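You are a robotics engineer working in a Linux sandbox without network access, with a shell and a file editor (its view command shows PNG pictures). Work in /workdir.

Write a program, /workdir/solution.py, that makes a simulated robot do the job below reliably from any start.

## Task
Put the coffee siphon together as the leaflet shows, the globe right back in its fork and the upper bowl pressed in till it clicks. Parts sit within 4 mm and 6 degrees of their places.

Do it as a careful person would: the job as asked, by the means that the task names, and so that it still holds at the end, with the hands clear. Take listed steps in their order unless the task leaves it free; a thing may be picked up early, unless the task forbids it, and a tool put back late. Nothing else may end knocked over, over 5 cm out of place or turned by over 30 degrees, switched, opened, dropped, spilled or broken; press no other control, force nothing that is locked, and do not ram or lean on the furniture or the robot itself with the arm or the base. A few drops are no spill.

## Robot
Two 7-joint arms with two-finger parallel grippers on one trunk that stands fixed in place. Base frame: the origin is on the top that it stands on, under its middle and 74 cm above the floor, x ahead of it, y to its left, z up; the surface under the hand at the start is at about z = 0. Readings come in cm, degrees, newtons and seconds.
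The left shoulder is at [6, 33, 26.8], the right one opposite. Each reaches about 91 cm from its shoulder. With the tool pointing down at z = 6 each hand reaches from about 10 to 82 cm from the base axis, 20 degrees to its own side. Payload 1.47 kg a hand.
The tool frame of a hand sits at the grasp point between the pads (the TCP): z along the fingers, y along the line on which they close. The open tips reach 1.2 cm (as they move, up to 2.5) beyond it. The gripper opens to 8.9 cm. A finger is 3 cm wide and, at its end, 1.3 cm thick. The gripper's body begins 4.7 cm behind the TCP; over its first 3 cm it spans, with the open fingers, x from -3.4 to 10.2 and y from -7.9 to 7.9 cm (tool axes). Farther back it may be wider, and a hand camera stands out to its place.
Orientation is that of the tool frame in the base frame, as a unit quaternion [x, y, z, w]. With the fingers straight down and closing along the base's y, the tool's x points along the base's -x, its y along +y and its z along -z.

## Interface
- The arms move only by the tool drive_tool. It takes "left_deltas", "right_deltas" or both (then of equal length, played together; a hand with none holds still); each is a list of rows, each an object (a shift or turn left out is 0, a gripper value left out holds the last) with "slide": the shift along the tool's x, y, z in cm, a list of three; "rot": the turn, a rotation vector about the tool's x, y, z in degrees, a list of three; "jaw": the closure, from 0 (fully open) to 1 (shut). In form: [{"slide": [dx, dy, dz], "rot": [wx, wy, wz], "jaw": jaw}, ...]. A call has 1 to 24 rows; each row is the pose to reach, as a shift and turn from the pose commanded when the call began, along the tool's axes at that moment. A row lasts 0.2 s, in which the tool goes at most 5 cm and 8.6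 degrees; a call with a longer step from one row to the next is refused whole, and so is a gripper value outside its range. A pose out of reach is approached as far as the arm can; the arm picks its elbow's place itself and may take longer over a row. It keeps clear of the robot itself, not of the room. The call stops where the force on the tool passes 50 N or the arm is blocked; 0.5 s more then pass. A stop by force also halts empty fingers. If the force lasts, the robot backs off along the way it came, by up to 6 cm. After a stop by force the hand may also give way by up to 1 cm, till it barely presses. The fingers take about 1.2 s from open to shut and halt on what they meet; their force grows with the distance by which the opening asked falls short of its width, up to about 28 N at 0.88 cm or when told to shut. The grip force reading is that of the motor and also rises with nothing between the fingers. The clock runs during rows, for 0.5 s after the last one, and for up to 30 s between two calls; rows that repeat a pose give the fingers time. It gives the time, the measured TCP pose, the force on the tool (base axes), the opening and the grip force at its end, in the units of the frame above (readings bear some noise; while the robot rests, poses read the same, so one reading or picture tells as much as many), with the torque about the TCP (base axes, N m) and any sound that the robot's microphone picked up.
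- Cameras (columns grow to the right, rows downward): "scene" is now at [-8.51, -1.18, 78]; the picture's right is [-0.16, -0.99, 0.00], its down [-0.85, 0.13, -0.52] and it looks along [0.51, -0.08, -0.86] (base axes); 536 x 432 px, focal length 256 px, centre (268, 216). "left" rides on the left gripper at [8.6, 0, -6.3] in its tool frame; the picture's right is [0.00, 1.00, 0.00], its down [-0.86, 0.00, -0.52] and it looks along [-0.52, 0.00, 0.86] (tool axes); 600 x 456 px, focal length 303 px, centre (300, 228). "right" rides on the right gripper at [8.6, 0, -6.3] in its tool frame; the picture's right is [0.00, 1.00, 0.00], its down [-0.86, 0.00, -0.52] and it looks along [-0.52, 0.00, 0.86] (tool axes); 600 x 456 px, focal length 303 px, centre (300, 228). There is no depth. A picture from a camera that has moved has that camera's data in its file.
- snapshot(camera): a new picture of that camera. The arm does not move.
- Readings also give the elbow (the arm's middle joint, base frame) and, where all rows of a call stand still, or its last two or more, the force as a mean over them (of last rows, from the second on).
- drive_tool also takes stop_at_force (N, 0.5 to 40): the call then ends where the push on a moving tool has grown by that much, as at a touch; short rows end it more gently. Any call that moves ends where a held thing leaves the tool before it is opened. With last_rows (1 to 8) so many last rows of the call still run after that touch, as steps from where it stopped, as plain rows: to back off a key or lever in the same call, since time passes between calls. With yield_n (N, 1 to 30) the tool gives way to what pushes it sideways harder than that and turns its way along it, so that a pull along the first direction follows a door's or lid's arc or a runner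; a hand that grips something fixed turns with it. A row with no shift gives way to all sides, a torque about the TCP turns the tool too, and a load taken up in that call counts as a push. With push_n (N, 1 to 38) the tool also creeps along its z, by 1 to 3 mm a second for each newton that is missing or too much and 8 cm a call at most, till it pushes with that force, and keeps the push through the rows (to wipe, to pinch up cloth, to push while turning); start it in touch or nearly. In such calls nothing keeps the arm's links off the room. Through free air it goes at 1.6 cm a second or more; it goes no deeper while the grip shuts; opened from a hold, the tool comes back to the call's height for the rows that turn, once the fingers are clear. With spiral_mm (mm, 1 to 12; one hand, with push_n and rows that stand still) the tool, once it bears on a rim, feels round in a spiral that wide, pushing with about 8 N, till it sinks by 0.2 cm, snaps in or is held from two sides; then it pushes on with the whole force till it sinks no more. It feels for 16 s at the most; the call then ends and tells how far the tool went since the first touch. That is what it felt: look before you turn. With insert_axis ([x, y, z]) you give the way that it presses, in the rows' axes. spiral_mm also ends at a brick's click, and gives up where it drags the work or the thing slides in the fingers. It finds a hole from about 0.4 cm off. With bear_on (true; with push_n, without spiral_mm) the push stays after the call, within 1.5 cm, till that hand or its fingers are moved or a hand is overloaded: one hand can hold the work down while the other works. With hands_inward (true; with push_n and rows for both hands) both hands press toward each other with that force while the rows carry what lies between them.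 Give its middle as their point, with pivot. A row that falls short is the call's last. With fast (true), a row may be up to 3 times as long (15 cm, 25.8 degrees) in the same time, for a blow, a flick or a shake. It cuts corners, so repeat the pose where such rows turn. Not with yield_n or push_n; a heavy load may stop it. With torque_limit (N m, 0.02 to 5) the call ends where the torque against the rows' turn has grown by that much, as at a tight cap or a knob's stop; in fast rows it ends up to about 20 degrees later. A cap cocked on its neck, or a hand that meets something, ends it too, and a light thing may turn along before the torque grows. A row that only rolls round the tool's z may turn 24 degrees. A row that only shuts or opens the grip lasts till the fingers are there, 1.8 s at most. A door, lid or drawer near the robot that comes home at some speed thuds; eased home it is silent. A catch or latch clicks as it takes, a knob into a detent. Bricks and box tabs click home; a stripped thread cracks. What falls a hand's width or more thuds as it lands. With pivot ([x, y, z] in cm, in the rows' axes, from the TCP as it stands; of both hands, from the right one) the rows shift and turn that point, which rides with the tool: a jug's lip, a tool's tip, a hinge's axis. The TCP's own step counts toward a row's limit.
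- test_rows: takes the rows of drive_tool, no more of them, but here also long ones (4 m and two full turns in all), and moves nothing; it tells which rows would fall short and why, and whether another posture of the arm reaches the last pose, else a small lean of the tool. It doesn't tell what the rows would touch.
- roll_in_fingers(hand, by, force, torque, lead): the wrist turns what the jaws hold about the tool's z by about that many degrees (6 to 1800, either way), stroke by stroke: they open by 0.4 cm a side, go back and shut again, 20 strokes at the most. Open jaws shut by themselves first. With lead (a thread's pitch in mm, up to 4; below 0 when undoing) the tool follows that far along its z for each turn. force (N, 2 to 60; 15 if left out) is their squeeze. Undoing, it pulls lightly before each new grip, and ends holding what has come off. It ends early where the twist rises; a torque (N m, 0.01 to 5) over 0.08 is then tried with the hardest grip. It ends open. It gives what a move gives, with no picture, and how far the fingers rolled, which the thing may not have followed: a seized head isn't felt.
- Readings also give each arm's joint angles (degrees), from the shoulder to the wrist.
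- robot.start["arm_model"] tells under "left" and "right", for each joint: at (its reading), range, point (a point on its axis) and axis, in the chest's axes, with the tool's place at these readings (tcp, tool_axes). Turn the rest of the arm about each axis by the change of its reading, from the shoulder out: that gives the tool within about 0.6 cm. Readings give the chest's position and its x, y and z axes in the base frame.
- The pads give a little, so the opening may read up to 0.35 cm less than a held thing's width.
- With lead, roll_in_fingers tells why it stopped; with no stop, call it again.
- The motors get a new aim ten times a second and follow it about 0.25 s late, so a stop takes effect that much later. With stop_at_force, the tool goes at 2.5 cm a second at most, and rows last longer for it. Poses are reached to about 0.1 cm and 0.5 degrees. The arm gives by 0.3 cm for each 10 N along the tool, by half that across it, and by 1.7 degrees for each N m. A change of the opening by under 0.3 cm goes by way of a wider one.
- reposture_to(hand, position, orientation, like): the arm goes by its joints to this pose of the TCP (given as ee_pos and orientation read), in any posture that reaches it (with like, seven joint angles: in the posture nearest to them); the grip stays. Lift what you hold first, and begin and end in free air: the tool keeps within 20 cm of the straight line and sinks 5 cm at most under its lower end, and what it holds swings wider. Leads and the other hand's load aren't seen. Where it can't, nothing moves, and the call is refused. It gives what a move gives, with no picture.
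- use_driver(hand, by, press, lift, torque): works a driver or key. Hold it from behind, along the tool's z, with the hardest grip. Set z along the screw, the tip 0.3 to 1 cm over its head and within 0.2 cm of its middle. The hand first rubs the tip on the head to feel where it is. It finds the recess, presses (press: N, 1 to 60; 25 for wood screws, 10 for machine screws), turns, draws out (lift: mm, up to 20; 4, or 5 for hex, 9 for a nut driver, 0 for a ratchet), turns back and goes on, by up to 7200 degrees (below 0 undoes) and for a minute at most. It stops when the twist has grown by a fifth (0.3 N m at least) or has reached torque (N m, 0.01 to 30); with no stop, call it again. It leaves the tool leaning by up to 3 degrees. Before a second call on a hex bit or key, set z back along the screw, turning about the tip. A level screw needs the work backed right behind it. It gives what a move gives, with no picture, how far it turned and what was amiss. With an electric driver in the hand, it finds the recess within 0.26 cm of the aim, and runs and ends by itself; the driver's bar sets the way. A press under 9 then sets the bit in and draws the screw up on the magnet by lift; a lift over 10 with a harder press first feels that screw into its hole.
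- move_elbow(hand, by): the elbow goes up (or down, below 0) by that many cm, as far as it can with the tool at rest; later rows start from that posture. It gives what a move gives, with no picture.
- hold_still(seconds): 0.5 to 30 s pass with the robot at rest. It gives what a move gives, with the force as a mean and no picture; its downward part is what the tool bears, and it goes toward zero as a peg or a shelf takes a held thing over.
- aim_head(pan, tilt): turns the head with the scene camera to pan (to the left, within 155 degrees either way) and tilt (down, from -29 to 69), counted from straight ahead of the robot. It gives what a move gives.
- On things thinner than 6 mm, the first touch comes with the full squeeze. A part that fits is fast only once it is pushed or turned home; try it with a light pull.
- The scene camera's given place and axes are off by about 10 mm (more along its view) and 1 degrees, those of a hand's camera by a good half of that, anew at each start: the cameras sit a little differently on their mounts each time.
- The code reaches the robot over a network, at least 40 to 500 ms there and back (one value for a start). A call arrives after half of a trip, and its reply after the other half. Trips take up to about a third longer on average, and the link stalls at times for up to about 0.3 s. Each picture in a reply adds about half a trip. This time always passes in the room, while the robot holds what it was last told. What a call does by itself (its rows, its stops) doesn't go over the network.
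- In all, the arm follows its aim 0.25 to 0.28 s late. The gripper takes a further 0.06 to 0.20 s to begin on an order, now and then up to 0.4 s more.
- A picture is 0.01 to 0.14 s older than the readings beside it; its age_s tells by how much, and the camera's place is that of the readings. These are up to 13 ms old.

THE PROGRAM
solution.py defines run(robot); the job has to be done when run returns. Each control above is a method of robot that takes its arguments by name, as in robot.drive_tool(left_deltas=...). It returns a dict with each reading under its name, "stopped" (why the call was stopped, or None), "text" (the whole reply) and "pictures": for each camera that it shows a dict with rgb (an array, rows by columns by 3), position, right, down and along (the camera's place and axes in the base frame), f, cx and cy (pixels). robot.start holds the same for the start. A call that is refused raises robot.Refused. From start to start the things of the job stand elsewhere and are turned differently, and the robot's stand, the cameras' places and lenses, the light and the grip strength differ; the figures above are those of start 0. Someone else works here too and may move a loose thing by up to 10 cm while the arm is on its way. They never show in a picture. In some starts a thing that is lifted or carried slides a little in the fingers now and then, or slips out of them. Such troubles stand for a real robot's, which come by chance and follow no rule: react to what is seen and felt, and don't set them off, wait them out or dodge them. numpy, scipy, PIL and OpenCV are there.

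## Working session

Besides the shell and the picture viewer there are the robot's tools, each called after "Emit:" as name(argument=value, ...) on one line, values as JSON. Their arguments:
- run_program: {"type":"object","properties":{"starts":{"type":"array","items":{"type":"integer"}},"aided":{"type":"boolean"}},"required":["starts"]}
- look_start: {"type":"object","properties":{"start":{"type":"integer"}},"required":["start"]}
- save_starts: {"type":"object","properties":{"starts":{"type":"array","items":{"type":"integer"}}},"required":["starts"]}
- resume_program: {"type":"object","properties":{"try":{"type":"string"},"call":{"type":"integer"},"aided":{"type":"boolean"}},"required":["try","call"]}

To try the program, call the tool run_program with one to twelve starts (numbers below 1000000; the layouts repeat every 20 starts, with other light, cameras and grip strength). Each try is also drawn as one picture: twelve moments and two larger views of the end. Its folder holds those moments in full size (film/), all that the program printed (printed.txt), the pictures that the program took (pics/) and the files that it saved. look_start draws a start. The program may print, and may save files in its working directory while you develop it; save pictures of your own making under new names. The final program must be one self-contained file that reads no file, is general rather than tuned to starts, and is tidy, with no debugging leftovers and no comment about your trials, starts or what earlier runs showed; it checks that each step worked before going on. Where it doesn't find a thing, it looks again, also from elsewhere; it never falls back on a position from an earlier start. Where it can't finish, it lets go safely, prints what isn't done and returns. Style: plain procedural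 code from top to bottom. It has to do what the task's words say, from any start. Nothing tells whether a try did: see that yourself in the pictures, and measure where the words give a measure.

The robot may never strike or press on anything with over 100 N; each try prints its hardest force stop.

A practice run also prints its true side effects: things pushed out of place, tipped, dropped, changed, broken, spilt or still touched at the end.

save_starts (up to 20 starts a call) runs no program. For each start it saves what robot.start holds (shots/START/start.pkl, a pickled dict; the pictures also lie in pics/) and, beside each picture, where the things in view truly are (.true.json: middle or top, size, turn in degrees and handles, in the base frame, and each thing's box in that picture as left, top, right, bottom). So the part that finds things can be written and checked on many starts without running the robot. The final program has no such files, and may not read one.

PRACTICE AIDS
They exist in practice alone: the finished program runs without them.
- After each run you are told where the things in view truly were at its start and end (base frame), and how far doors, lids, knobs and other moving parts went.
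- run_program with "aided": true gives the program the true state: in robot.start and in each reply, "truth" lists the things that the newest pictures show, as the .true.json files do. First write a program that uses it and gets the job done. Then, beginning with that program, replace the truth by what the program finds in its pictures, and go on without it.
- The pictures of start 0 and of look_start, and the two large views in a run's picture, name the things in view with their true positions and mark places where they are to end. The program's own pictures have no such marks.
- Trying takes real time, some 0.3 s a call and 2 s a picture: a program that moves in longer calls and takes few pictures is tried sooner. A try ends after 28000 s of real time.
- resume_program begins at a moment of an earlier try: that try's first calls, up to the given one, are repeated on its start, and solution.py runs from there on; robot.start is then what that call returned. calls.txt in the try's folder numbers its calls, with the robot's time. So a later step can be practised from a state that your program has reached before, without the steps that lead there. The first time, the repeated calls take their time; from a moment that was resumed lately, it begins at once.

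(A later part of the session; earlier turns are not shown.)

```bash
cd /workdir && cut -c1-260 runs/016_start42/printed.txt
```

```text
[45 t64 p9] survey [] stand[ 33.4 -14.4   8.9]@0 rest[33.6 13.1  5.2]@0 leaflet[ 44.2 -52.5  13.3]@0 burner[ 62.9 -15.3   2.3]@0 lid[16.8  9.9  1.6]@0 globe[ 58.3 -31.7   5.6]@0 bowl[56.8 -2.8  2.5]@79 rod[32.8 17.5 12. ]@0 real 83
[45 t64 p9] INSTALL burner real 83
[45 t64 p9]  take burner right cost 6.8 tilt 42 w 7.5
[51 t94 p10]   confirm burner:0.67/100 globe:0.00/0 bowl:0.67/86 [0.04 0.08 0.  ] err[ 0.02 -0.04 -0.  ] tilt 0.0/0
[54 t98 p11]   confirm burner:0.63/98 globe:0.00/0 bowl:0.63/73 [ 0.02 -0.   -0.  ] err[ 0.03 -0.04 -0.  ] tilt 0.0/0
[57 t107 p11]     drive_tool right w0.01 g22.8 F[-0.4, -0.8, 0.1] M[0.0, 0.03, 0.0] z7.75 stopped in row 7 (right hand): the held thing left the tool; the commanded pose is now the []
[58 t109 p11] ## Trouble: the burner is no longer in the fingers.
[100 t168 p20]   recognise stand True 1 stand:0.79/2078
[100 t168 p20]   recognise rest True 1 rest:0.70/1208
[100 t168 p20]   recognise leaflet True 1 leaflet:0.64/1803
[100 t168 p20]   recognise globe True 1 globe:0.73/388
[100 t168 p20]   recognise rod True 1 rod:0.62/177
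[100 t168 p20]   recognise bowl True 1 bowl:0.60/495
[100 t168 p20]   recognise lid True 1 lid:0.81/430
[100 t168 p20]   recognise burner True 6 burner:0.77/329
[100 t168 p20] survey [] stand[ 33.4 -14.4   8.9]@0 rest[33.6 13.1  5.2]@0 leaflet[ 44.3 -52.5  13.3]@0 globe[ 58.3 -31.7   5.6]@0 rod[32.8 17.6 12. ]@0 bowl[56.8 -2.8  2.5]@79 lid[16.8 10.   1.6]@0 burner[ 63.4 -15.    2.3]@0 real 209
[100 t168 p20] INSTALL burner real 209
[100 t168 p20]  take burner right cost 6.3 tilt 42 w 7.5
[105 t181 p21]   confirm burner:0.64/100 globe:0.00/0 bowl:0.64/85 [-0.01  0.03 -0.  ] err[-0.02 -0.06 -0.  ] tilt 0.0/0
[108 t186 p22]   confirm burner:0.63/96 globe:0.00/0 bowl:0.61/76 [ 0.04  0.03 -0.  ] err[ 0.02 -0.04 -0.  ] tilt 0.0/0
[111 t194 p22]   lifted w4.87 g27.4 F[-1.5, 0.5, -0.6] M[-0.03, -0.02, 0.04] z11.53
[114 t200 p22]   brought 1.4 270.0 w4.83 g26.5 F[-0.2, -0.3, -0.4] M[0.02, -0.01, -0.02] z10.12
[130 t223 p25]   measure True 3 burner:0.64/239 stand:0.71/1200 slid [-0.26  0.07 -0.45 -4.1 ] host [ 0.03 -0.03  0.02] err[ 0.05 -0.05 -0.01] tilt 3.1/6
[139 t232 p27]   measure True 2 burner:0.66/154 stand:0.72/661 slid [-0.07  0.01 -0.07 -0.12] host [-0.01  0.03 -0.02] err[ 0.07 -0.01 -0.13] tilt 6.8/10
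[144 t238 p27]     drive_tool right w4.83 g26.3 F[-0.2, -0.1, 0.2] M[-0.02, -0.03, -0.01] z5.56 stopped in row 7 (right hand): the force on the tool changed by as much as was asked; the  []
[145 t240 p27]   insert True w4.83 g26.4 F[-0.6, 0.0, 0.5] M[-0.05, -0.06, 0.0] z5.56 off [-0.02  0.06 -0.08 -0.02  0.06]
[151 t248 p29]   in_place burner True 2 burner:0.69/143 [-0.01 -0.   -0.18] 2.8 err[ 0.09 -0.05 -0.18] tilt 2.8/0
[155 t256 p29] INSTALL globe real 341
[155 t256 p29]  take globe right cost 1.5 tilt -0 w 7.5
[159 t263 p30]   confirm globe:0.72/150 [0.03 0.06 0.  ] err[ 0.01 -0.   -0.01] tilt 0.0/0
[162 t267 p31]   confirm globe:0.73/154 [ 0.   -0.02 -0.  ] err[ 0.01 -0.03 -0.01] tilt 0.0/0
[165 t276 p31]   lifted w4.9 g27.3 F[0.3, 0.4, -1.3] M[0.02, -0.01, 0.01] z20.09
[166 t278 p31]   brought 0.0 315 w4.9 g27.0 F[-0.6, -0.5, -0.5] M[0.02, -0.04, 0.02] z22.95
[186 t311 p34]   measure True 3 globe:0.66/259 stand:0.66/1084 slid [-0.01  0.04 -0.08  0.7 ] host [0.07 0.06 0.08] err[0.1  0.04 0.03] tilt 0.7/1
[195 t321 p36]   measure True 2 globe:0.71/202 stand:0.67/696 slid [-0.01  0.01 -0.04  0.03] host [-0.03 -0.01 -0.03] err[0.07 0.   0.02] tilt 0.2/1
[200 t327 p36]     drive_tool right w4.9 g26.9 F[-0.4, 0.7, 1.0] M[0.01, -0.03, -0.01] z19.2 stopped in row 4 (right hand): the force on the tool changed by as much as was asked; the  []
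[201 t329 p36]   insert True w4.9 g27.8 F[0.0, 0.2, -0.6] M[0.04, -0.02, -0.01] z19.2 off [ 0.06 -0.02  0.06  0.08  0.04]
[207 t337 p38]   in_place globe True 2 globe:0.70/240 [ 0.08 -0.05  0.03] 0.3 err[ 0.11 -0.06 -0.02] tilt 0.3/0
[212 t348 p38] INSTALL bowl real 492
[212 t348 p38]  take bowl right cost 3.1 tilt -75 w 8.4
[217 t361 p39]   confirm bowl:0.67/138 [0.06 0.08 0.09] err[-0.    0.17  0.05] tilt 79.3/79
[220 t366 p40]   confirm bowl:0.64/128 [ 0.03 -0.02  0.07] err[0.02 0.15 0.12] tilt 79.4/79
[223 t374 p40]   lifted w5.92 g27.5 F[-0.2, -0.1, -0.6] M[0.0, -0.02, 0.0] z12.21
[229 t385 p40]   brought 0.0 105 w5.92 g26.9 F[0.7, -0.2, -1.7] M[-0.02, 0.03, -0.02] z36.63
[242 t402 p43]   measure True 3 bowl:0.63/320 globe:0.63/263 slid [ 0.28  0.01  0.09 -0.79] host [ 0.03 -0.06  0.01] err[ 0.14 -0.04 -0.14] tilt 0.7/1
[251 t413 p45]   measure True 2 bowl:0.68/203 globe:0.62/131 slid [-0.06 -0.    0.05  0.08] host [ 0.02 -0.01  0.03] err[ 0.11 -0.06 -0.06] tilt 0.1/0
[256 t420 p45]     drive_tool right w5.87 g26.8 F[-0.3, -0.4, -1.6] M[-0.05, 0.01, -0.03] z24.01 stopped in row 14 (right hand): the force on the tool changed by as much as was asked; the ['heard: snap']
[258 t423 p45]     drive_tool right w5.87 g26.7 F[0.2, 0.1, 1.5] M[0.01, -0.07, 0.01] z24.0 None []
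[259 t424 p45]     drive_tool right w5.87 g26.4 F[-0.1, -0.5, 5.8] M[-0.02, -0.1, 0.01] z24.0 None []
[260 t425 p45]     drive_tool right w5.87 g27.0 F[-1.6, -0.2, 9.1] M[-0.13, -0.09, -0.03] z24.0 None []
[261 t426 p45]     drive_tool right w5.87 g27.0 F[-2.5, -1.1, 13.6] M[-0.14, -0.04, -0.02] z24.0 None []
[262 t427 p45]     drive_tool right w5.87 g26.3 F[-3.1, -1.6, 18.7] M[-0.15, -0.05, -0.07] z23.99 None []
[263 t428 p45]     drive_tool right w5.87 g26.6 F[-3.4, -1.3, 21.3] M[-0.16, -0.02, -0.06] z23.98 None []
[264 t428 p45]     drive_tool right w5.87 g26.2 F[-3.8, -2.1, 23.8] M[-0.04, 0.04, -0.02] z23.97 None []
[265 t429 p45]     drive_tool right w5.87 g26.8 F[-3.6, -2.5, 27.1] M[0.07, 0.26, -0.03] z23.9 None []
[266 t430 p45]     drive_tool right w5.87 g26.6 F[-3.6, -2.9, 27.8] M[0.06, 0.29, 0.01] z23.86 None []
[267 t431 p45]     drive_tool right w5.87 g26.7 F[-2.6, -1.9, 23.7] M[-0.01, 0.22, 0.01] z23.53 None []
[268 t432 p45]     drive_tool right w5.87 g26.6 F[-3.8, -3.5, 26.9] M[0.06, 0.26, -0.02] z23.48 None []
[269 t433 p45]     drive_tool right w5.87 g27.1 F[-3.0, -1.6, 27.5] M[0.1, 0.25, 0.01] z23.38 None []
[270 t433 p45]     drive_tool right w5.87 g26.8 F[-1.5, -1.0, 26.4] M[0.14, 0.35, -0.04] z23.15 None []
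[271 t434 p45]     drive_tool right w5.87 g26.2 F[-2.1, -1.4, 27.5] M[0.05, 0.29, 0.0] z23.11 None []
[272 t435 p45]     drive_tool right w5.87 g27.0 F[-2.2, -1.4, 25.7] M[0.08, 0.26, -0.02] z22.84 None []
[273 t436 p45]     drive_tool right w5.87 g26.2 F[-2.5, -2.7, 27.7] M[0.08, 0.29, 0.01] z22.79 None []
[274 t437 p45]     drive_tool right w5.87 g26.6 F[-3.0, -1.2, 26.3] M[0.16, 0.36, -0.02] z22.59 None []
[275 t438 p45]     drive_tool right w5.87 g26.9 F[-3.2, -0.6, 27.0] M[0.32, 0.58, -0.05] z22.4 None []
[276 t438 p45]     drive_tool right w5.87 g26.6 F[-1.5, -0.4, 28.2] M[0.16, 0.41, -0.02] z22.4 None []
[277 t439 p45]     drive_tool right w5.87 g26.9 F[-2.9, -2.1, 34.2] M[0.14, 0.45, 0.03] z22.4 None []
[278 t440 p45]     drive_tool right w5.87 g26.7 F[-3.9, -3.0, 36.5] M[0.09, 0.48, 0.02] z22.39 None []
[279 t442 p45]     drive_tool right w5.87 g26.0 F[-1.3, 0.3, -1.8] M[0.03, 0.01, -0.04] z22.55 None []
[279 t442 p45]   insert False w5.87 g26.0 F[-1.3, 0.3, -1.8] M[0.03, 0.01, -0.04] z22.55 off [ 0.11 -0.03 -1.3   0.23 -0.28]
[280 t449 p45]     drive_tool right w5.87 g26.6 F[0.5, 0.1, -2.0] M[0.02, 0.02, -0.01] z37.06 None ['heard: pop']
[283 t454 p45]   brought 0.0 105 w5.87 g26.5 F[0.2, -1.2, -1.3] M[-0.01, 0.02, 0.0] z36.92
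[294 t470 p48]   measure True 3 bowl:0.26/287 globe:0.52/325 slid [-0.97 -0.04  0.21  0.9 ] host [-0.15  0.06  0.02] err[ 0.18 -0.02 -0.68] tilt 0.9/1
[303 t485 p50]   measure True 2 bowl:0.48/221 globe:0.65/146 slid [ 0.03 -0.    0.01  0.34] host [ 0.01  0.04 -0.06] err[ 0.17  0.01 -0.71] tilt 0.3/0
[309 t493 p50]     drive_tool right w5.87 g25.9 F[-0.8, -0.7, 4.9] M[0.03, 0.0, -0.04] z22.4 None ['heard: snap']
[310 t494 p50]     drive_tool right w5.87 g26.7 F[-0.7, -0.2, 5.4] M[0.06, 0.08, -0.01] z22.4 None []
[311 t495 p50]     drive_tool right w5.87 g26.4 F[-2.0, -1.1, 12.9] M[-0.01, 0.15, -0.01] z22.4 None []
[312 t496 p50]     drive_tool right w5.87 g26.6 F[-1.5, -2.0, 15.3] M[-0.03, 0.1, -0.01] z22.4 None []
[313 t497 p50]     drive_tool right w5.87 g26.2 F[-4.4, -2.3, 21.3] M[-0.09, 0.19, -0.04] z22.4 None []
[314 t498 p50]     drive_tool right w5.87 g26.5 F[-4.3, -3.5, 24.1] M[-0.1, 0.2, -0.07] z22.4 None []
[315 t498 p50]     drive_tool right w5.87 g27.1 F[-2.2, -3.2, 29.0] M[-0.12, 0.27, -0.01] z22.4 None []
[316 t499 p50]     drive_tool right w5.87 g26.2 F[-1.6, -2.6, 32.3] M[-0.13, 0.32, -0.05] z22.39 None []
[317 t500 p50]     drive_tool right w5.87 g26.6 F[-3.1, -3.2, 37.9] M[-0.1, 0.42, -0.02] z22.38 None []
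[318 t502 p50]     drive_tool right w5.87 g26.2 F[0.4, -0.4, 1.5] M[0.03, 0.02, -0.01] z22.39 None []
[318 t502 p50]   insert False w5.87 g26.2 F[0.4, -0.4, 1.5] M[0.03, 0.02, -0.01] z22.39 off [-0.04 -0.01 -0.46 -0.18  0.01]
[319 t508 p50]     drive_tool right w5.87 g26.4 F[-0.2, -0.1, -0.8] M[0.0, -0.06, 0.01] z35.82 None ['heard: pop']
[323 t516 p50]   brought 0.0 105 w5.87 g27.0 F[0.6, 0.3, -1.7] M[0.0, 0.04, 0.03] z35.86
[334 t530 p53]   measure True 3 bowl:0.64/336 globe:0.67/261 slid [-0.65  0.11  0.13 -0.02] host [ 0.03 -0.11  0.13] err[-0.01 -0.09 -0.04] tilt 0.4/0
[343 t541 p55]   measure True 2 bowl:0.57/192 globe:0.63/129 slid [ 0.04 -0.    0.07  0.23] host [ 0.02  0.03 -0.  ] err[ 0.1  -0.13 -0.06] tilt 0.0/0
[348 t548 p55]     drive_tool right w5.87 g26.6 F[0.0, 0.3, -2.5] M[0.01, -0.02, 0.02] z22.42 stopped in row 15 (right hand): the force on the tool changed by as much as was asked; the ['heard: snap']
[350 t552 p55]     drive_tool right w5.87 g26.4 F[-0.8, 0.9, 2.3] M[-0.05, 0.04, -0.01] z22.39 None []
[351 t552 p55]     drive_tool right w5.87 g27.1 F[1.0, -0.1, 5.0] M[-0.12, 0.09, 0.02] z22.39 None []
[352 t553 p55]     drive_tool right w5.87 g26.3 F[-2.0, -1.0, 11.6] M[-0.32, 0.13, -0.08] z22.38 None []
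[353 t554 p55]     drive_tool right w5.87 g26.4 F[-2.9, -1.5, 17.6] M[-0.35, 0.19, -0.04] z22.38 None []
[354 t555 p55]     drive_tool right w5.87 g26.3 F[-0.7, -1.5, 20.6] M[-0.38, 0.22, 0.02] z22.38 None []
[355 t556 p55]     drive_tool right w5.87 g27.0 F[-4.3, -2.7, 27.2] M[-0.3, 0.36, -0.04] z22.37 None []
[356 t556 p55]     drive_tool right w5.87 g25.9 F[-2.4, -2.7, 30.0] M[-0.33, 0.41, -0.02] z22.37 None []
[357 t558 p55]     drive_tool right w5.87 g27.6 F[-3.4, -2.7, 33.8] M[-0.09, 0.5, 0.02] z22.33 None []
[358 t558 p55]     drive_tool right w5.87 g26.2 F[-3.0, -2.9, 28.0] M[-0.15, 0.51, -0.01] z22.05 None []
[359 t559 p55]     drive_tool right w5.87 g26.8 F[-0.9, -1.4, 25.7] M[-0.14, 0.42, 0.0] z21.77 None []
[360 t560 p55]     drive_tool right w5.87 g26.9 F[1.6, -0.9, 22.7] M[-0.13, 0.4, -0.08] z21.6 None []
[361 t561 p55]     drive_tool right w5.87 g26.7 F[-0.9, -2.0, 24.5] M[-0.17, 0.33, 0.04] z21.45 None []
[362 t562 p55]     drive_tool right w5.87 g27.0 F[-0.3, 0.1, 27.5] M[-0.04, 0.36, -0.04] z21.42 None []
[363 t563 p55]     drive_tool right w5.87 g27.0 F[-0.9, 0.1, 24.9] M[-0.08, 0.32, -0.01] z21.18 None []
[364 t564 p55]     drive_tool right w5.87 g27.2 F[-2.2, -0.6, 27.7] M[0.0, 0.34, -0.03] z21.14 None []
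[365 t564 p55]     drive_tool right w5.87 g26.3 F[-0.3, 0.4, 21.6] M[-0.06, 0.36, 0.0] z20.81 None []
[366 t565 p55]     drive_tool right w5.87 g26.8 F[-1.3, 0.4, 24.0] M[-0.01, 0.33, -0.08] z20.67 None []
[367 t566 p55]     drive_tool right w5.87 g27.3 F[-1.9, -0.8, 28.2] M[0.02, 0.32, 0.0] z20.65 None []
[368 t567 p55]     drive_tool right w5.87 g28.2 F[-0.7, 1.1, 17.4] M[-0.02, 0.38, -0.03] z20.28 None []
[369 t568 p55]     drive_tool right w5.87 g26.6 F[-0.7, -0.6, 23.4] M[0.03, 0.32, -0.04] z20.23 None []
[370 t569 p55]     drive_tool right w5.87 g27.2 F[-1.6, -1.1, 27.7] M[0.11, 0.26, -0.02] z20.18 None []
[371 t570 p55]     drive_tool right w5.87 g26.7 F[-0.4, 0.5, 24.0] M[0.1, 0.2, 0.01] z19.9 None []
[372 t570 p55]     drive_tool right w5.87 g26.8 F[-0.1, -0.4, 24.8] M[0.15, 0.14, 0.0] z19.77 None []
[373 t571 p55]     drive_tool right w5.87 g27.6 F[-0.4, 0.9, 18.4] M[0.13, 0.09, 0.01] z19.41 None []
[374 t572 p55]     drive_tool right w5.86 g27.1 F[-0.2, 0.7, 13.4] M[0.0, 0.05, -0.07] z19.09 None []
[375 t574 p55]     drive_tool right w5.69 g26.3 F[-0.9, 0.9, -1.8] M[0.01, -0.02, 0.04] z19.03 None []
[375 t574 p55]   insert False w5.69 g26.3 F[-0.9, 0.9, -1.8] M[0.01, -0.02, 0.04] z19.03 off [ 0.18  0.05 -3.3   0.04 -0.16]
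[376 t581 p55]     drive_tool right w5.69 g26.5 F[0.0, 0.2, -1.4] M[-0.06, 0.0, -0.02] z35.24 None ['heard: pop']
[378 t585 p55]   brought 0.0 105 w5.69 g26.4 F[-0.1, -0.3, -0.6] M[0.02, -0.04, -0.02] z35.32
[391 t602 p58]   measure False 3 bowl:0.19/252 globe:0.71/269 slid [ 0.  0.  0. -0.] host [0. 0. 0.] err[ 0.07 -0.08 -3.65] tilt 0.2/2
[393 t610 p58] ## Trouble: the bowl does not go in.
[397 t620 p58]   brought 0.4 [ 45.71 -25.79   0.56] w5.69 g26.8 F[-0.7, -0.7, -0.8] M[-0.02, -0.03, 0.0] z12.77
[399 t626 p58]     drive_tool right w5.64 g26.5 F[0.1, -0.8, 0.5] M[0.0, 0.0, -0.01] z3.37 stopped in row 8 (right hand): the force on the tool changed by as much as was asked; the  []
[445 t688 p69]   recognise stand True 1 stand:0.74/2450
[445 t688 p69]   recognise rest True 1 rest:0.67/1722
[445 t688 p69]   recognise leaflet True 1 leaflet:0.61/2274
[445 t688 p69]   in_place burner True 11 burner:0.64/548 [-0.04 -0.01 -0.03] 0.9 err[ 0.03 -0.04  0.02] tilt 0.9/0
[445 t688 p69]   in_place globe True 11 globe:0.77/715 [-0.03 -0.01  0.03] 0.2 err[ 0.04 -0.04 -0.02] tilt 0.2/0
[445 t688 p69]   recognise lid True 1 lid:0.79/445
[445 t688 p69]   recognise bowl False 1 bowl:0.20/640
[445 t688 p69]   recognise rod True 1 rod:0.61/237
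[445 t688 p69]   recognise bowl True 6 bowl:0.27/666
[445 t688 p69] survey ['burner', 'globe'] globe[ 35.  -13.3  12.5]@0 burner[ 35.  -13.3   3.7]@0 stand[ 33.4 -14.4   8.9]@0 rest[33.6 13.1  5.2]@0 leaflet[ 44.2 -52.5  13.3]@0 lid[16.8  9.9  1.6]@0 rod[32.8 17.6 12. ]@0 bowl[ 57.1 -19.4   2.5]@80 real 1050
[445 t688 p69] INSTALL bowl real 1050
[445 t688 p69]  take bowl right cost 3.6 tilt -75 w 8.4
[450 t712 p70]   confirm bowl:0.66/137 [0.02 0.04 0.08] err[ 0.   -0.12  0.06] tilt 79.8/79
[453 t716 p71]   confirm bowl:0.64/127 [0.   0.04 0.06] err[ 0.   -0.08  0.12] tilt 79.7/79
[456 t725 p71]   lifted w5.88 g26.7 F[0.2, 0.1, -1.2] M[0.01, -0.01, -0.01] z12.23
[459 t731 p71]   brought 0.0 105 w5.88 g26.9 F[0.2, 0.0, -1.5] M[0.04, -0.01, -0.06] z36.68
[472 t749 p74]   measure True 3 bowl:0.59/332 globe:0.50/287 slid [ 0.34 -0.03  0.   -1.55] host [ 0.07 -0.06  0.03] err[ 0.12 -0.04 -0.  ] tilt 1.4/2
[479 t758 p76]   measure True 2 bowl:0.68/226 globe:0.59/150 slid [ 0.15 -0.01 -0.05 -0.26] host [ 0.03  0.06 -0.08] err[ 0.14 -0.03 -0.21] tilt 0.3/1
[484 t765 p76]     drive_tool right w5.88 g27.2 F[0.0, -0.3, -1.6] M[-0.06, 0.0, 0.0] z24.24 stopped in row 14 (right hand): the force on the tool changed by as much as was asked; the ['heard: snap']
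[486 t768 p76]     drive_tool right w5.88 g27.2 F[0.9, -0.9, 0.5] M[-0.06, -0.02, 0.01] z24.19 None []
[487 t769 p76]     drive_tool right w5.88 g27.5 F[-0.4, -0.4, 7.8] M[-0.14, 0.01, -0.02] z24.19 None []
[488 t770 p76]     drive_tool right w5.88 g27.2 F[-3.0, -0.6, 10.0] M[-0.17, 0.04, -0.08] z24.19 None []
[489 t770 p76]     drive_tool right w5.88 g26.9 F[-2.0, 0.6, 16.1] M[-0.21, 0.08, -0.06] z24.19 None []
[490 t771 p76]     drive_tool right w5.88 g26.9 F[-3.1, 0.5, 19.8] M[-0.23, 0.08, -0.1] z24.19 None []
[491 t772 p76]     drive_tool right w5.88 g27.8 F[-2.7, -1.3, 26.2] M[-0.12, 0.19, 0.12] z24.16 None []
[492 t773 p76]     drive_tool right w5.88 g27.6 F[-3.9, -3.1, 27.8] M[-0.03, 0.3, 0.06] z24.11 None []
[493 t774 p76]     drive_tool right w5.88 g27.3 F[-2.6, -1.9, 26.6] M[-0.02, 0.28, 0.08] z23.88 None []
[494 t775 p76]     drive_tool right w5.88 g28.0 F[-3.4, -2.6, 26.4] M[0.13, 0.34, 0.04] z23.69 None []
[495 t776 p76]     drive_tool right w5.88 g27.2 F[-4.1, -0.7, 27.9] M[0.02, 0.34, 0.06] z23.67 None []
[496 t776 p76]     drive_tool right w5.88 g27.6 F[-3.6, -1.2, 28.5] M[0.05, 0.33, 0.01] z23.5 None []
[497 t777 p76]     drive_tool right w5.88 g27.1 F[-3.2, -1.6, 27.0] M[0.0, 0.37, -0.01] z23.29 None []
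[498 t778 p76]     drive_tool right w5.88 g27.3 F[-3.2, -1.5, 26.3] M[0.01, 0.36, 0.0] z23.09 None []
[499 t779 p76]     drive_tool right w5.88 g27.4 F[-4.2, -1.1, 28.3] M[-0.03, 0.35, -0.02] z23.06 None []
[500 t780 p76]     drive_tool right w5.88 g27.1 F[-3.4, -0.4, 29.0] M[-0.01, 0.33, -0.01] z22.91 None []
[501 t781 p76]     drive_tool right w5.88 g28.0 F[-3.9, -1.6, 27.9] M[0.02, 0.35, 0.01] z22.73 None []
[502 t782 p76]     drive_tool right w5.88 g27.7 F[0.7, 1.1, 23.3] M[0.13, 0.38, 0.06] z22.46 None []
[503 t782 p76]     drive_tool right w5.88 g27.5 F[-1.1, 1.1, 29.2] M[0.08, 0.43, -0.04] z22.46 None []
[504 t783 p76]     drive_tool right w5.88 g27.5 F[-0.6, 0.0, 31.8] M[0.01, 0.44, -0.04] z22.46 None []
[505 t784 p76]     drive_tool right w5.88 g27.2 F[-3.1, -1.5, 37.1] M[0.0, 0.55, -0.02] z22.44 None []
[506 t786 p76]     drive_tool right w5.88 g27.6 F[0.1, 0.5, 1.1] M[0.09, 0.02, -0.02] z22.47 None []
[506 t786 p76]   insert False w5.88 g27.6 F[0.1, 0.5, 1.1] M[0.09, 0.02, -0.02] z22.47 off [ 0.05 -0.03 -1.64 -0.    0.12]
[507 t792 p76]     drive_tool right w5.88 g27.4 F[-0.3, -0.6, -1.4] M[0.01, 0.0, 0.02] z37.12 None ['heard: pop']
[510 t797 p76]   brought 0.0 105 w5.88 g27.2 F[-0.9, -0.9, -1.2] M[0.01, -0.02, -0.03] z37.06
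[524 t817 p79]   measure True 3 bowl:0.20/254 globe:0.56/291 slid [-0.77 -0.01  0.21 -0.06] host [ 0.11 -0.02  0.05] err[ 0.11  0.03 -1.06] tilt 0.5/0
[533 t831 p81]   measure True 2 bowl:0.42/206 globe:0.63/141 slid [ 0.03  0.01  0.03 -0.06] host [0.04 0.   0.03] err[ 0.08  0.04 -1.17] tilt 0.4/0
[539 t839 p81]     drive_tool right w5.88 g27.3 F[-0.4, 1.5, 1.7] M[0.13, 0.01, -0.01] z22.97 None []
[540 t840 p81]     drive_tool right w5.88 g26.8 F[-3.0, 3.5, 4.8] M[0.12, 0.04, 0.01] z22.88 None ['heard: snap']
[541 t841 p81]     drive_tool right w5.88 g27.5 F[-1.8, 2.6, 6.7] M[0.01, 0.03, -0.02] z22.87 None []
[542 t842 p81]     drive_tool right w5.88 g27.9 F[-4.6, 2.6, 13.3] M[-0.01, 0.03, -0.04] z22.87 None []
[543 t842 p81]     drive_tool right w5.88 g27.0 F[-4.4, 2.2, 16.8] M[-0.09, 0.02, -0.07] z22.86 None []
[544 t843 p81]     drive_tool right w5.88 g27.4 F[-5.4, 1.3, 20.7] M[-0.22, 0.05, -0.07] z22.81 None []
[545 t844 p81]     drive_tool right w5.88 g27.2 F[-5.0, 2.0, 21.8] M[-0.11, 0.04, -0.01] z22.81 None []
[546 t845 p81]     drive_tool right w5.88 g27.1 F[-6.3, 1.4, 27.4] M[-0.01, 0.21, 0.0] z22.76 None []
[547 t846 p81]     drive_tool right w5.88 g26.8 F[-5.0, 1.1, 28.1] M[0.1, 0.27, -0.01] z22.66 None []
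[548 t847 p81]     drive_tool right w5.88 g28.1 F[-5.6, 0.3, 29.8] M[0.08, 0.31, -0.02] z22.52 None []
[549 t848 p81]     drive_tool right w5.88 g27.5 F[-6.3, -1.7, 30.2] M[0.07, 0.32, 0.04] z22.42 None []
[550 t848 p81]     drive_tool right w5.88 g28.1 F[-4.5, 1.7, 34.8] M[0.02, 0.4, 0.04] z22.41 None []
[551 t849 p81]     drive_tool right w5.88 g27.1 F[-4.6, -0.6, 41.2] M[-0.01, 0.42, 0.0] z22.4 None []
[552 t851 p81]     drive_tool right w5.88 g27.2 F[-1.6, 3.9, -0.3] M[0.29, 0.12, 0.0] z22.41 None []
[552 t851 p81]   insert False w5.88 g27.2 F[-1.6, 3.9, -0.3] M[0.29, 0.12, 0.0] z22.41 off [ 0.19 -0.02 -1.   -0.09 -0.54]
[553 t857 p81]     drive_tool right w5.88 g27.1 F[0.4, 0.6, -1.4] M[0.01, 0.03, 0.02] z36.34 None ['heard: pop']
[556 t862 p81]   brought 0.0 105 w5.88 g27.6 F[0.2, -0.5, -1.8] M[0.0, 0.01, 0.02] z36.37
[570 t884 p84]   measure True 3 bowl:0.66/330 globe:0.64/261 slid [-0.99  0.01  0.37  1.25] host [-0.09 -0.07 -0.04] err[ 0.12 -0.09 -0.12] tilt 1.2/1
[579 t895 p86]   measure True 2 bowl:0.65/191 globe:0.67/131 slid [ 0.01  0.    0.04 -0.14] host [ 0.04 -0.04  0.01] err[ 0.13 -0.05 -0.16] tilt 0.1/0
[581 t899 p86]     drive_tool right w5.88 g27.2 F[1.2, 0.4, -2.4] M[0.0, -0.01, 0.01] z22.44 stopped in row 14 (right hand): the force on the tool changed by as much as was asked; the ['heard: snap']
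[583 t902 p86]     drive_tool right w5.88 g27.3 F[-0.9, -0.3, 2.0] M[-0.05, -0.01, -0.02] z22.43 None []
[584 t903 p86]     drive_tool right w5.88 g27.0 F[-1.5, -0.6, 7.1] M[-0.21, 0.06, -0.03] z22.43 None []
[585 t904 p86]     drive_tool right w5.88 g26.9 F[-1.9, -0.2, 10.3] M[-0.27, 0.02, -0.02] z22.42 None []
[586 t905 p86]     drive_tool right w5.88 g27.2 F[0.2, -1.1, 16.2] M[-0.32, 0.12, -0.02] z22.4 None []
[587 t906 p86]     drive_tool right w5.88 g27.3 F[-0.9, -0.9, 19.8] M[-0.35, 0.14, -0.04] z22.4 None []
[588 t906 p86]     drive_tool right w5.88 g27.9 F[-2.6, -2.4, 25.3] M[-0.3, 0.24, -0.01] z22.39 None []
[589 t907 p86]     drive_tool right w5.88 g27.5 F[-3.5, -2.1, 29.8] M[-0.16, 0.18, -0.04] z22.39 None []
[590 t908 p86]     drive_tool right w5.88 g27.1 F[-3.0, -2.5, 32.6] M[-0.18, 0.26, -0.08] z22.38 None []
[591 t909 p86]     drive_tool right w5.88 g27.4 F[-3.3, -4.7, 37.2] M[-0.12, 0.35, 0.0] z22.37 None []
[592 t911 p86]     drive_tool right w5.88 g27.1 F[0.2, 0.8, -1.8] M[0.05, 0.0, -0.02] z22.41 None []
[592 t911 p86]   insert False w5.88 g27.1 F[0.2, 0.8, -1.8] M[0.05, 0.0, -0.02] z22.41 off [-0.01 -0.01  0.09  0.18 -0.01]
[593 t916 p86]     drive_tool right w5.88 g27.1 F[-0.1, -0.8, -1.2] M[0.02, 0.03, 0.0] z35.39 None ['heard: pop']
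[597 t924 p86]   brought 0.0 105 w5.88 g27.4 F[0.3, 0.5, -1.5] M[-0.01, 0.0, -0.03] z35.32
[610 t940 p89]   measure True 3 bowl:0.63/311 globe:0.65/239 slid [ 0.17 -0.02  0.09 -0.21] host [-0.05  0.02  0.02] err[ 0.2  -0.1   0.07] tilt 0.1/0
[619 t950 p91]   measure True 2 bowl:0.63/208 globe:0.65/126 slid [ 0.12  0.03 -0.07  0.08] host [ 0.02  0.05 -0.02] err[ 0.19 -0.06 -0.02] tilt 0.1/0
[622 t956 p91]     drive_tool right w5.88 g26.8 F[0.4, -1.1, -1.0] M[0.01, -0.03, -0.03] z22.78 stopped in row 13 (right hand): the force on the tool changed by as much as was asked; the ['heard: snap']
[624 t958 p91]     drive_tool right w5.88 g27.0 F[0.1, -0.4, 2.0] M[-0.03, -0.1, -0.04] z22.77 None []
[625 t959 p91]     drive_tool right w5.88 g27.4 F[-1.6, -0.9, 6.5] M[-0.1, -0.1, -0.03] z22.76 None []
[626 t960 p91]     drive_tool right w5.88 g26.9 F[-1.9, -1.3, 10.4] M[-0.17, -0.04, -0.03] z22.75 None []
[627 t961 p91]     drive_tool right w5.88 g26.9 F[-0.7, -1.1, 17.2] M[-0.16, -0.02, 0.0] z22.75 None []
[628 t962 p91]     drive_tool right w5.88 g26.6 F[-2.0, -1.9, 20.3] M[-0.25, 0.04, -0.03] z22.75 None []
[629 t963 p91]     drive_tool right w5.88 g27.4 F[-4.7, -2.0, 26.2] M[-0.09, 0.12, -0.06] z22.72 None []
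[630 t964 p91]     drive_tool right w5.88 g27.2 F[-1.4, -2.1, 26.3] M[-0.11, 0.17, 0.04] z22.72 None []
[631 t964 p91]     drive_tool right w5.88 g26.9 F[-3.1, -2.1, 25.6] M[-0.08, 0.2, 0.02] z22.49 None []
[632 t965 p91]     drive_tool right w5.88 g26.8 F[-1.6, 0.4, 28.0] M[-0.04, 0.27, 0.0] z22.48 None []
[633 t966 p91]     drive_tool right w5.88 g28.0 F[-2.5, -2.6, 29.9] M[0.01, 0.24, 0.0] z22.35 None []
[634 t967 p91]     drive_tool right w5.88 g27.7 F[-2.8, -3.6, 34.5] M[0.03, 0.33, -0.03] z22.34 None []
[635 t968 p91]     drive_tool right w5.88 g28.6 F[-0.5, -2.9, 28.4] M[-0.02, 0.2, 0.01] z21.9 None []
[636 t969 p91]     drive_tool right w5.88 g27.4 F[-3.2, -1.2, 28.7] M[0.04, 0.31, -0.04] z21.8 None []
[637 t970 p91]     drive_tool right w5.88 g27.9 F[-1.1, -1.1, 27.3] M[0.07, 0.32, -0.06] z21.69 None []
[638 t970 p91]     drive_tool right w5.88 g28.0 F[-0.5, 0.7, 26.3] M[0.08, 0.28, -0.03] z21.41 None []
[639 t971 p91]     drive_tool right w5.88 g27.4 F[-2.5, -0.7, 28.6] M[0.05, 0.3, -0.04] z21.4 None []
[640 t972 p91]     drive_tool right w5.88 g26.7 F[-1.2, -0.7, 28.1] M[-0.01, 0.24, -0.04] z21.14 None []
[641 t973 p91]     drive_tool right w5.88 g27.8 F[-0.9, 0.9, 24.7] M[0.01, 0.34, -0.08] z20.93 None []
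[642 t974 p91]     drive_tool right w5.88 g27.9 F[1.7, 0.4, 28.2] M[0.04, 0.28, -0.02] z20.91 None []
[643 t975 p91]     drive_tool right w5.88 g27.5 F[1.3, -1.2, 26.6] M[0.04, 0.18, 0.01] z20.78 None []
[644 t976 p91]     drive_tool right w5.88 g27.9 F[-0.5, 2.0, 25.2] M[-0.03, 0.2, -0.01] z20.57 None []
[645 t976 p91]     drive_tool right w5.88 g27.1 F[-0.6, -0.5, 27.7] M[0.05, 0.23, 0.01] z20.56 None []
[646 t977 p91]     drive_tool right w5.88 g27.5 F[-0.1, -0.2, 27.6] M[0.05, 0.18, -0.02] z20.35 None []
[647 t978 p91]     drive_tool right w5.88 g27.7 F[-1.2, -0.7, 27.6] M[0.05, 0.2, 0.0] z20.24 None []
[648 t979 p91]     drive_tool right w5.88 g27.5 F[-0.3, -0.9, 27.7] M[0.06, 0.23, 0.02] z20.11 None []
[649 t980 p91]     drive_tool right w5.88 g27.2 F[0.1, 1.1, -1.9] M[-0.03, -0.01, -0.02] z20.29 None []
[649 t980 p91]   insert False w5.88 g27.2 F[0.1, 1.1, -1.9] M[-0.03, -0.01, -0.02] z20.29 off [-0.09 -0.04 -2.3  -0.    0.2 ]
[650 t987 p91]     drive_tool right w5.87 g26.9 F[0.1, 0.0, -1.6] M[0.0, -0.03, 0.01] z35.52 None ['heard: pop']
[652 t991 p91] ## Trouble: the bowl does not go in.
[656 t1000 p91]   brought 0.4 [ 45.71 -25.79   0.56] w5.85 g26.6 F[-0.5, 0.0, -0.1] M[0.02, 0.0, -0.02] z12.65
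[658 t1006 p91]     drive_tool right w5.85 g27.3 F[1.1, 1.3, 0.4] M[0.01, 0.0, -0.03] z3.29 stopped in row 8 (right hand): the force on the tool changed by as much as was asked; the  []
[663 t1018 p91] ## Not in place: bowl, rod, lid.
[663 t1018 p91] real 1680
```

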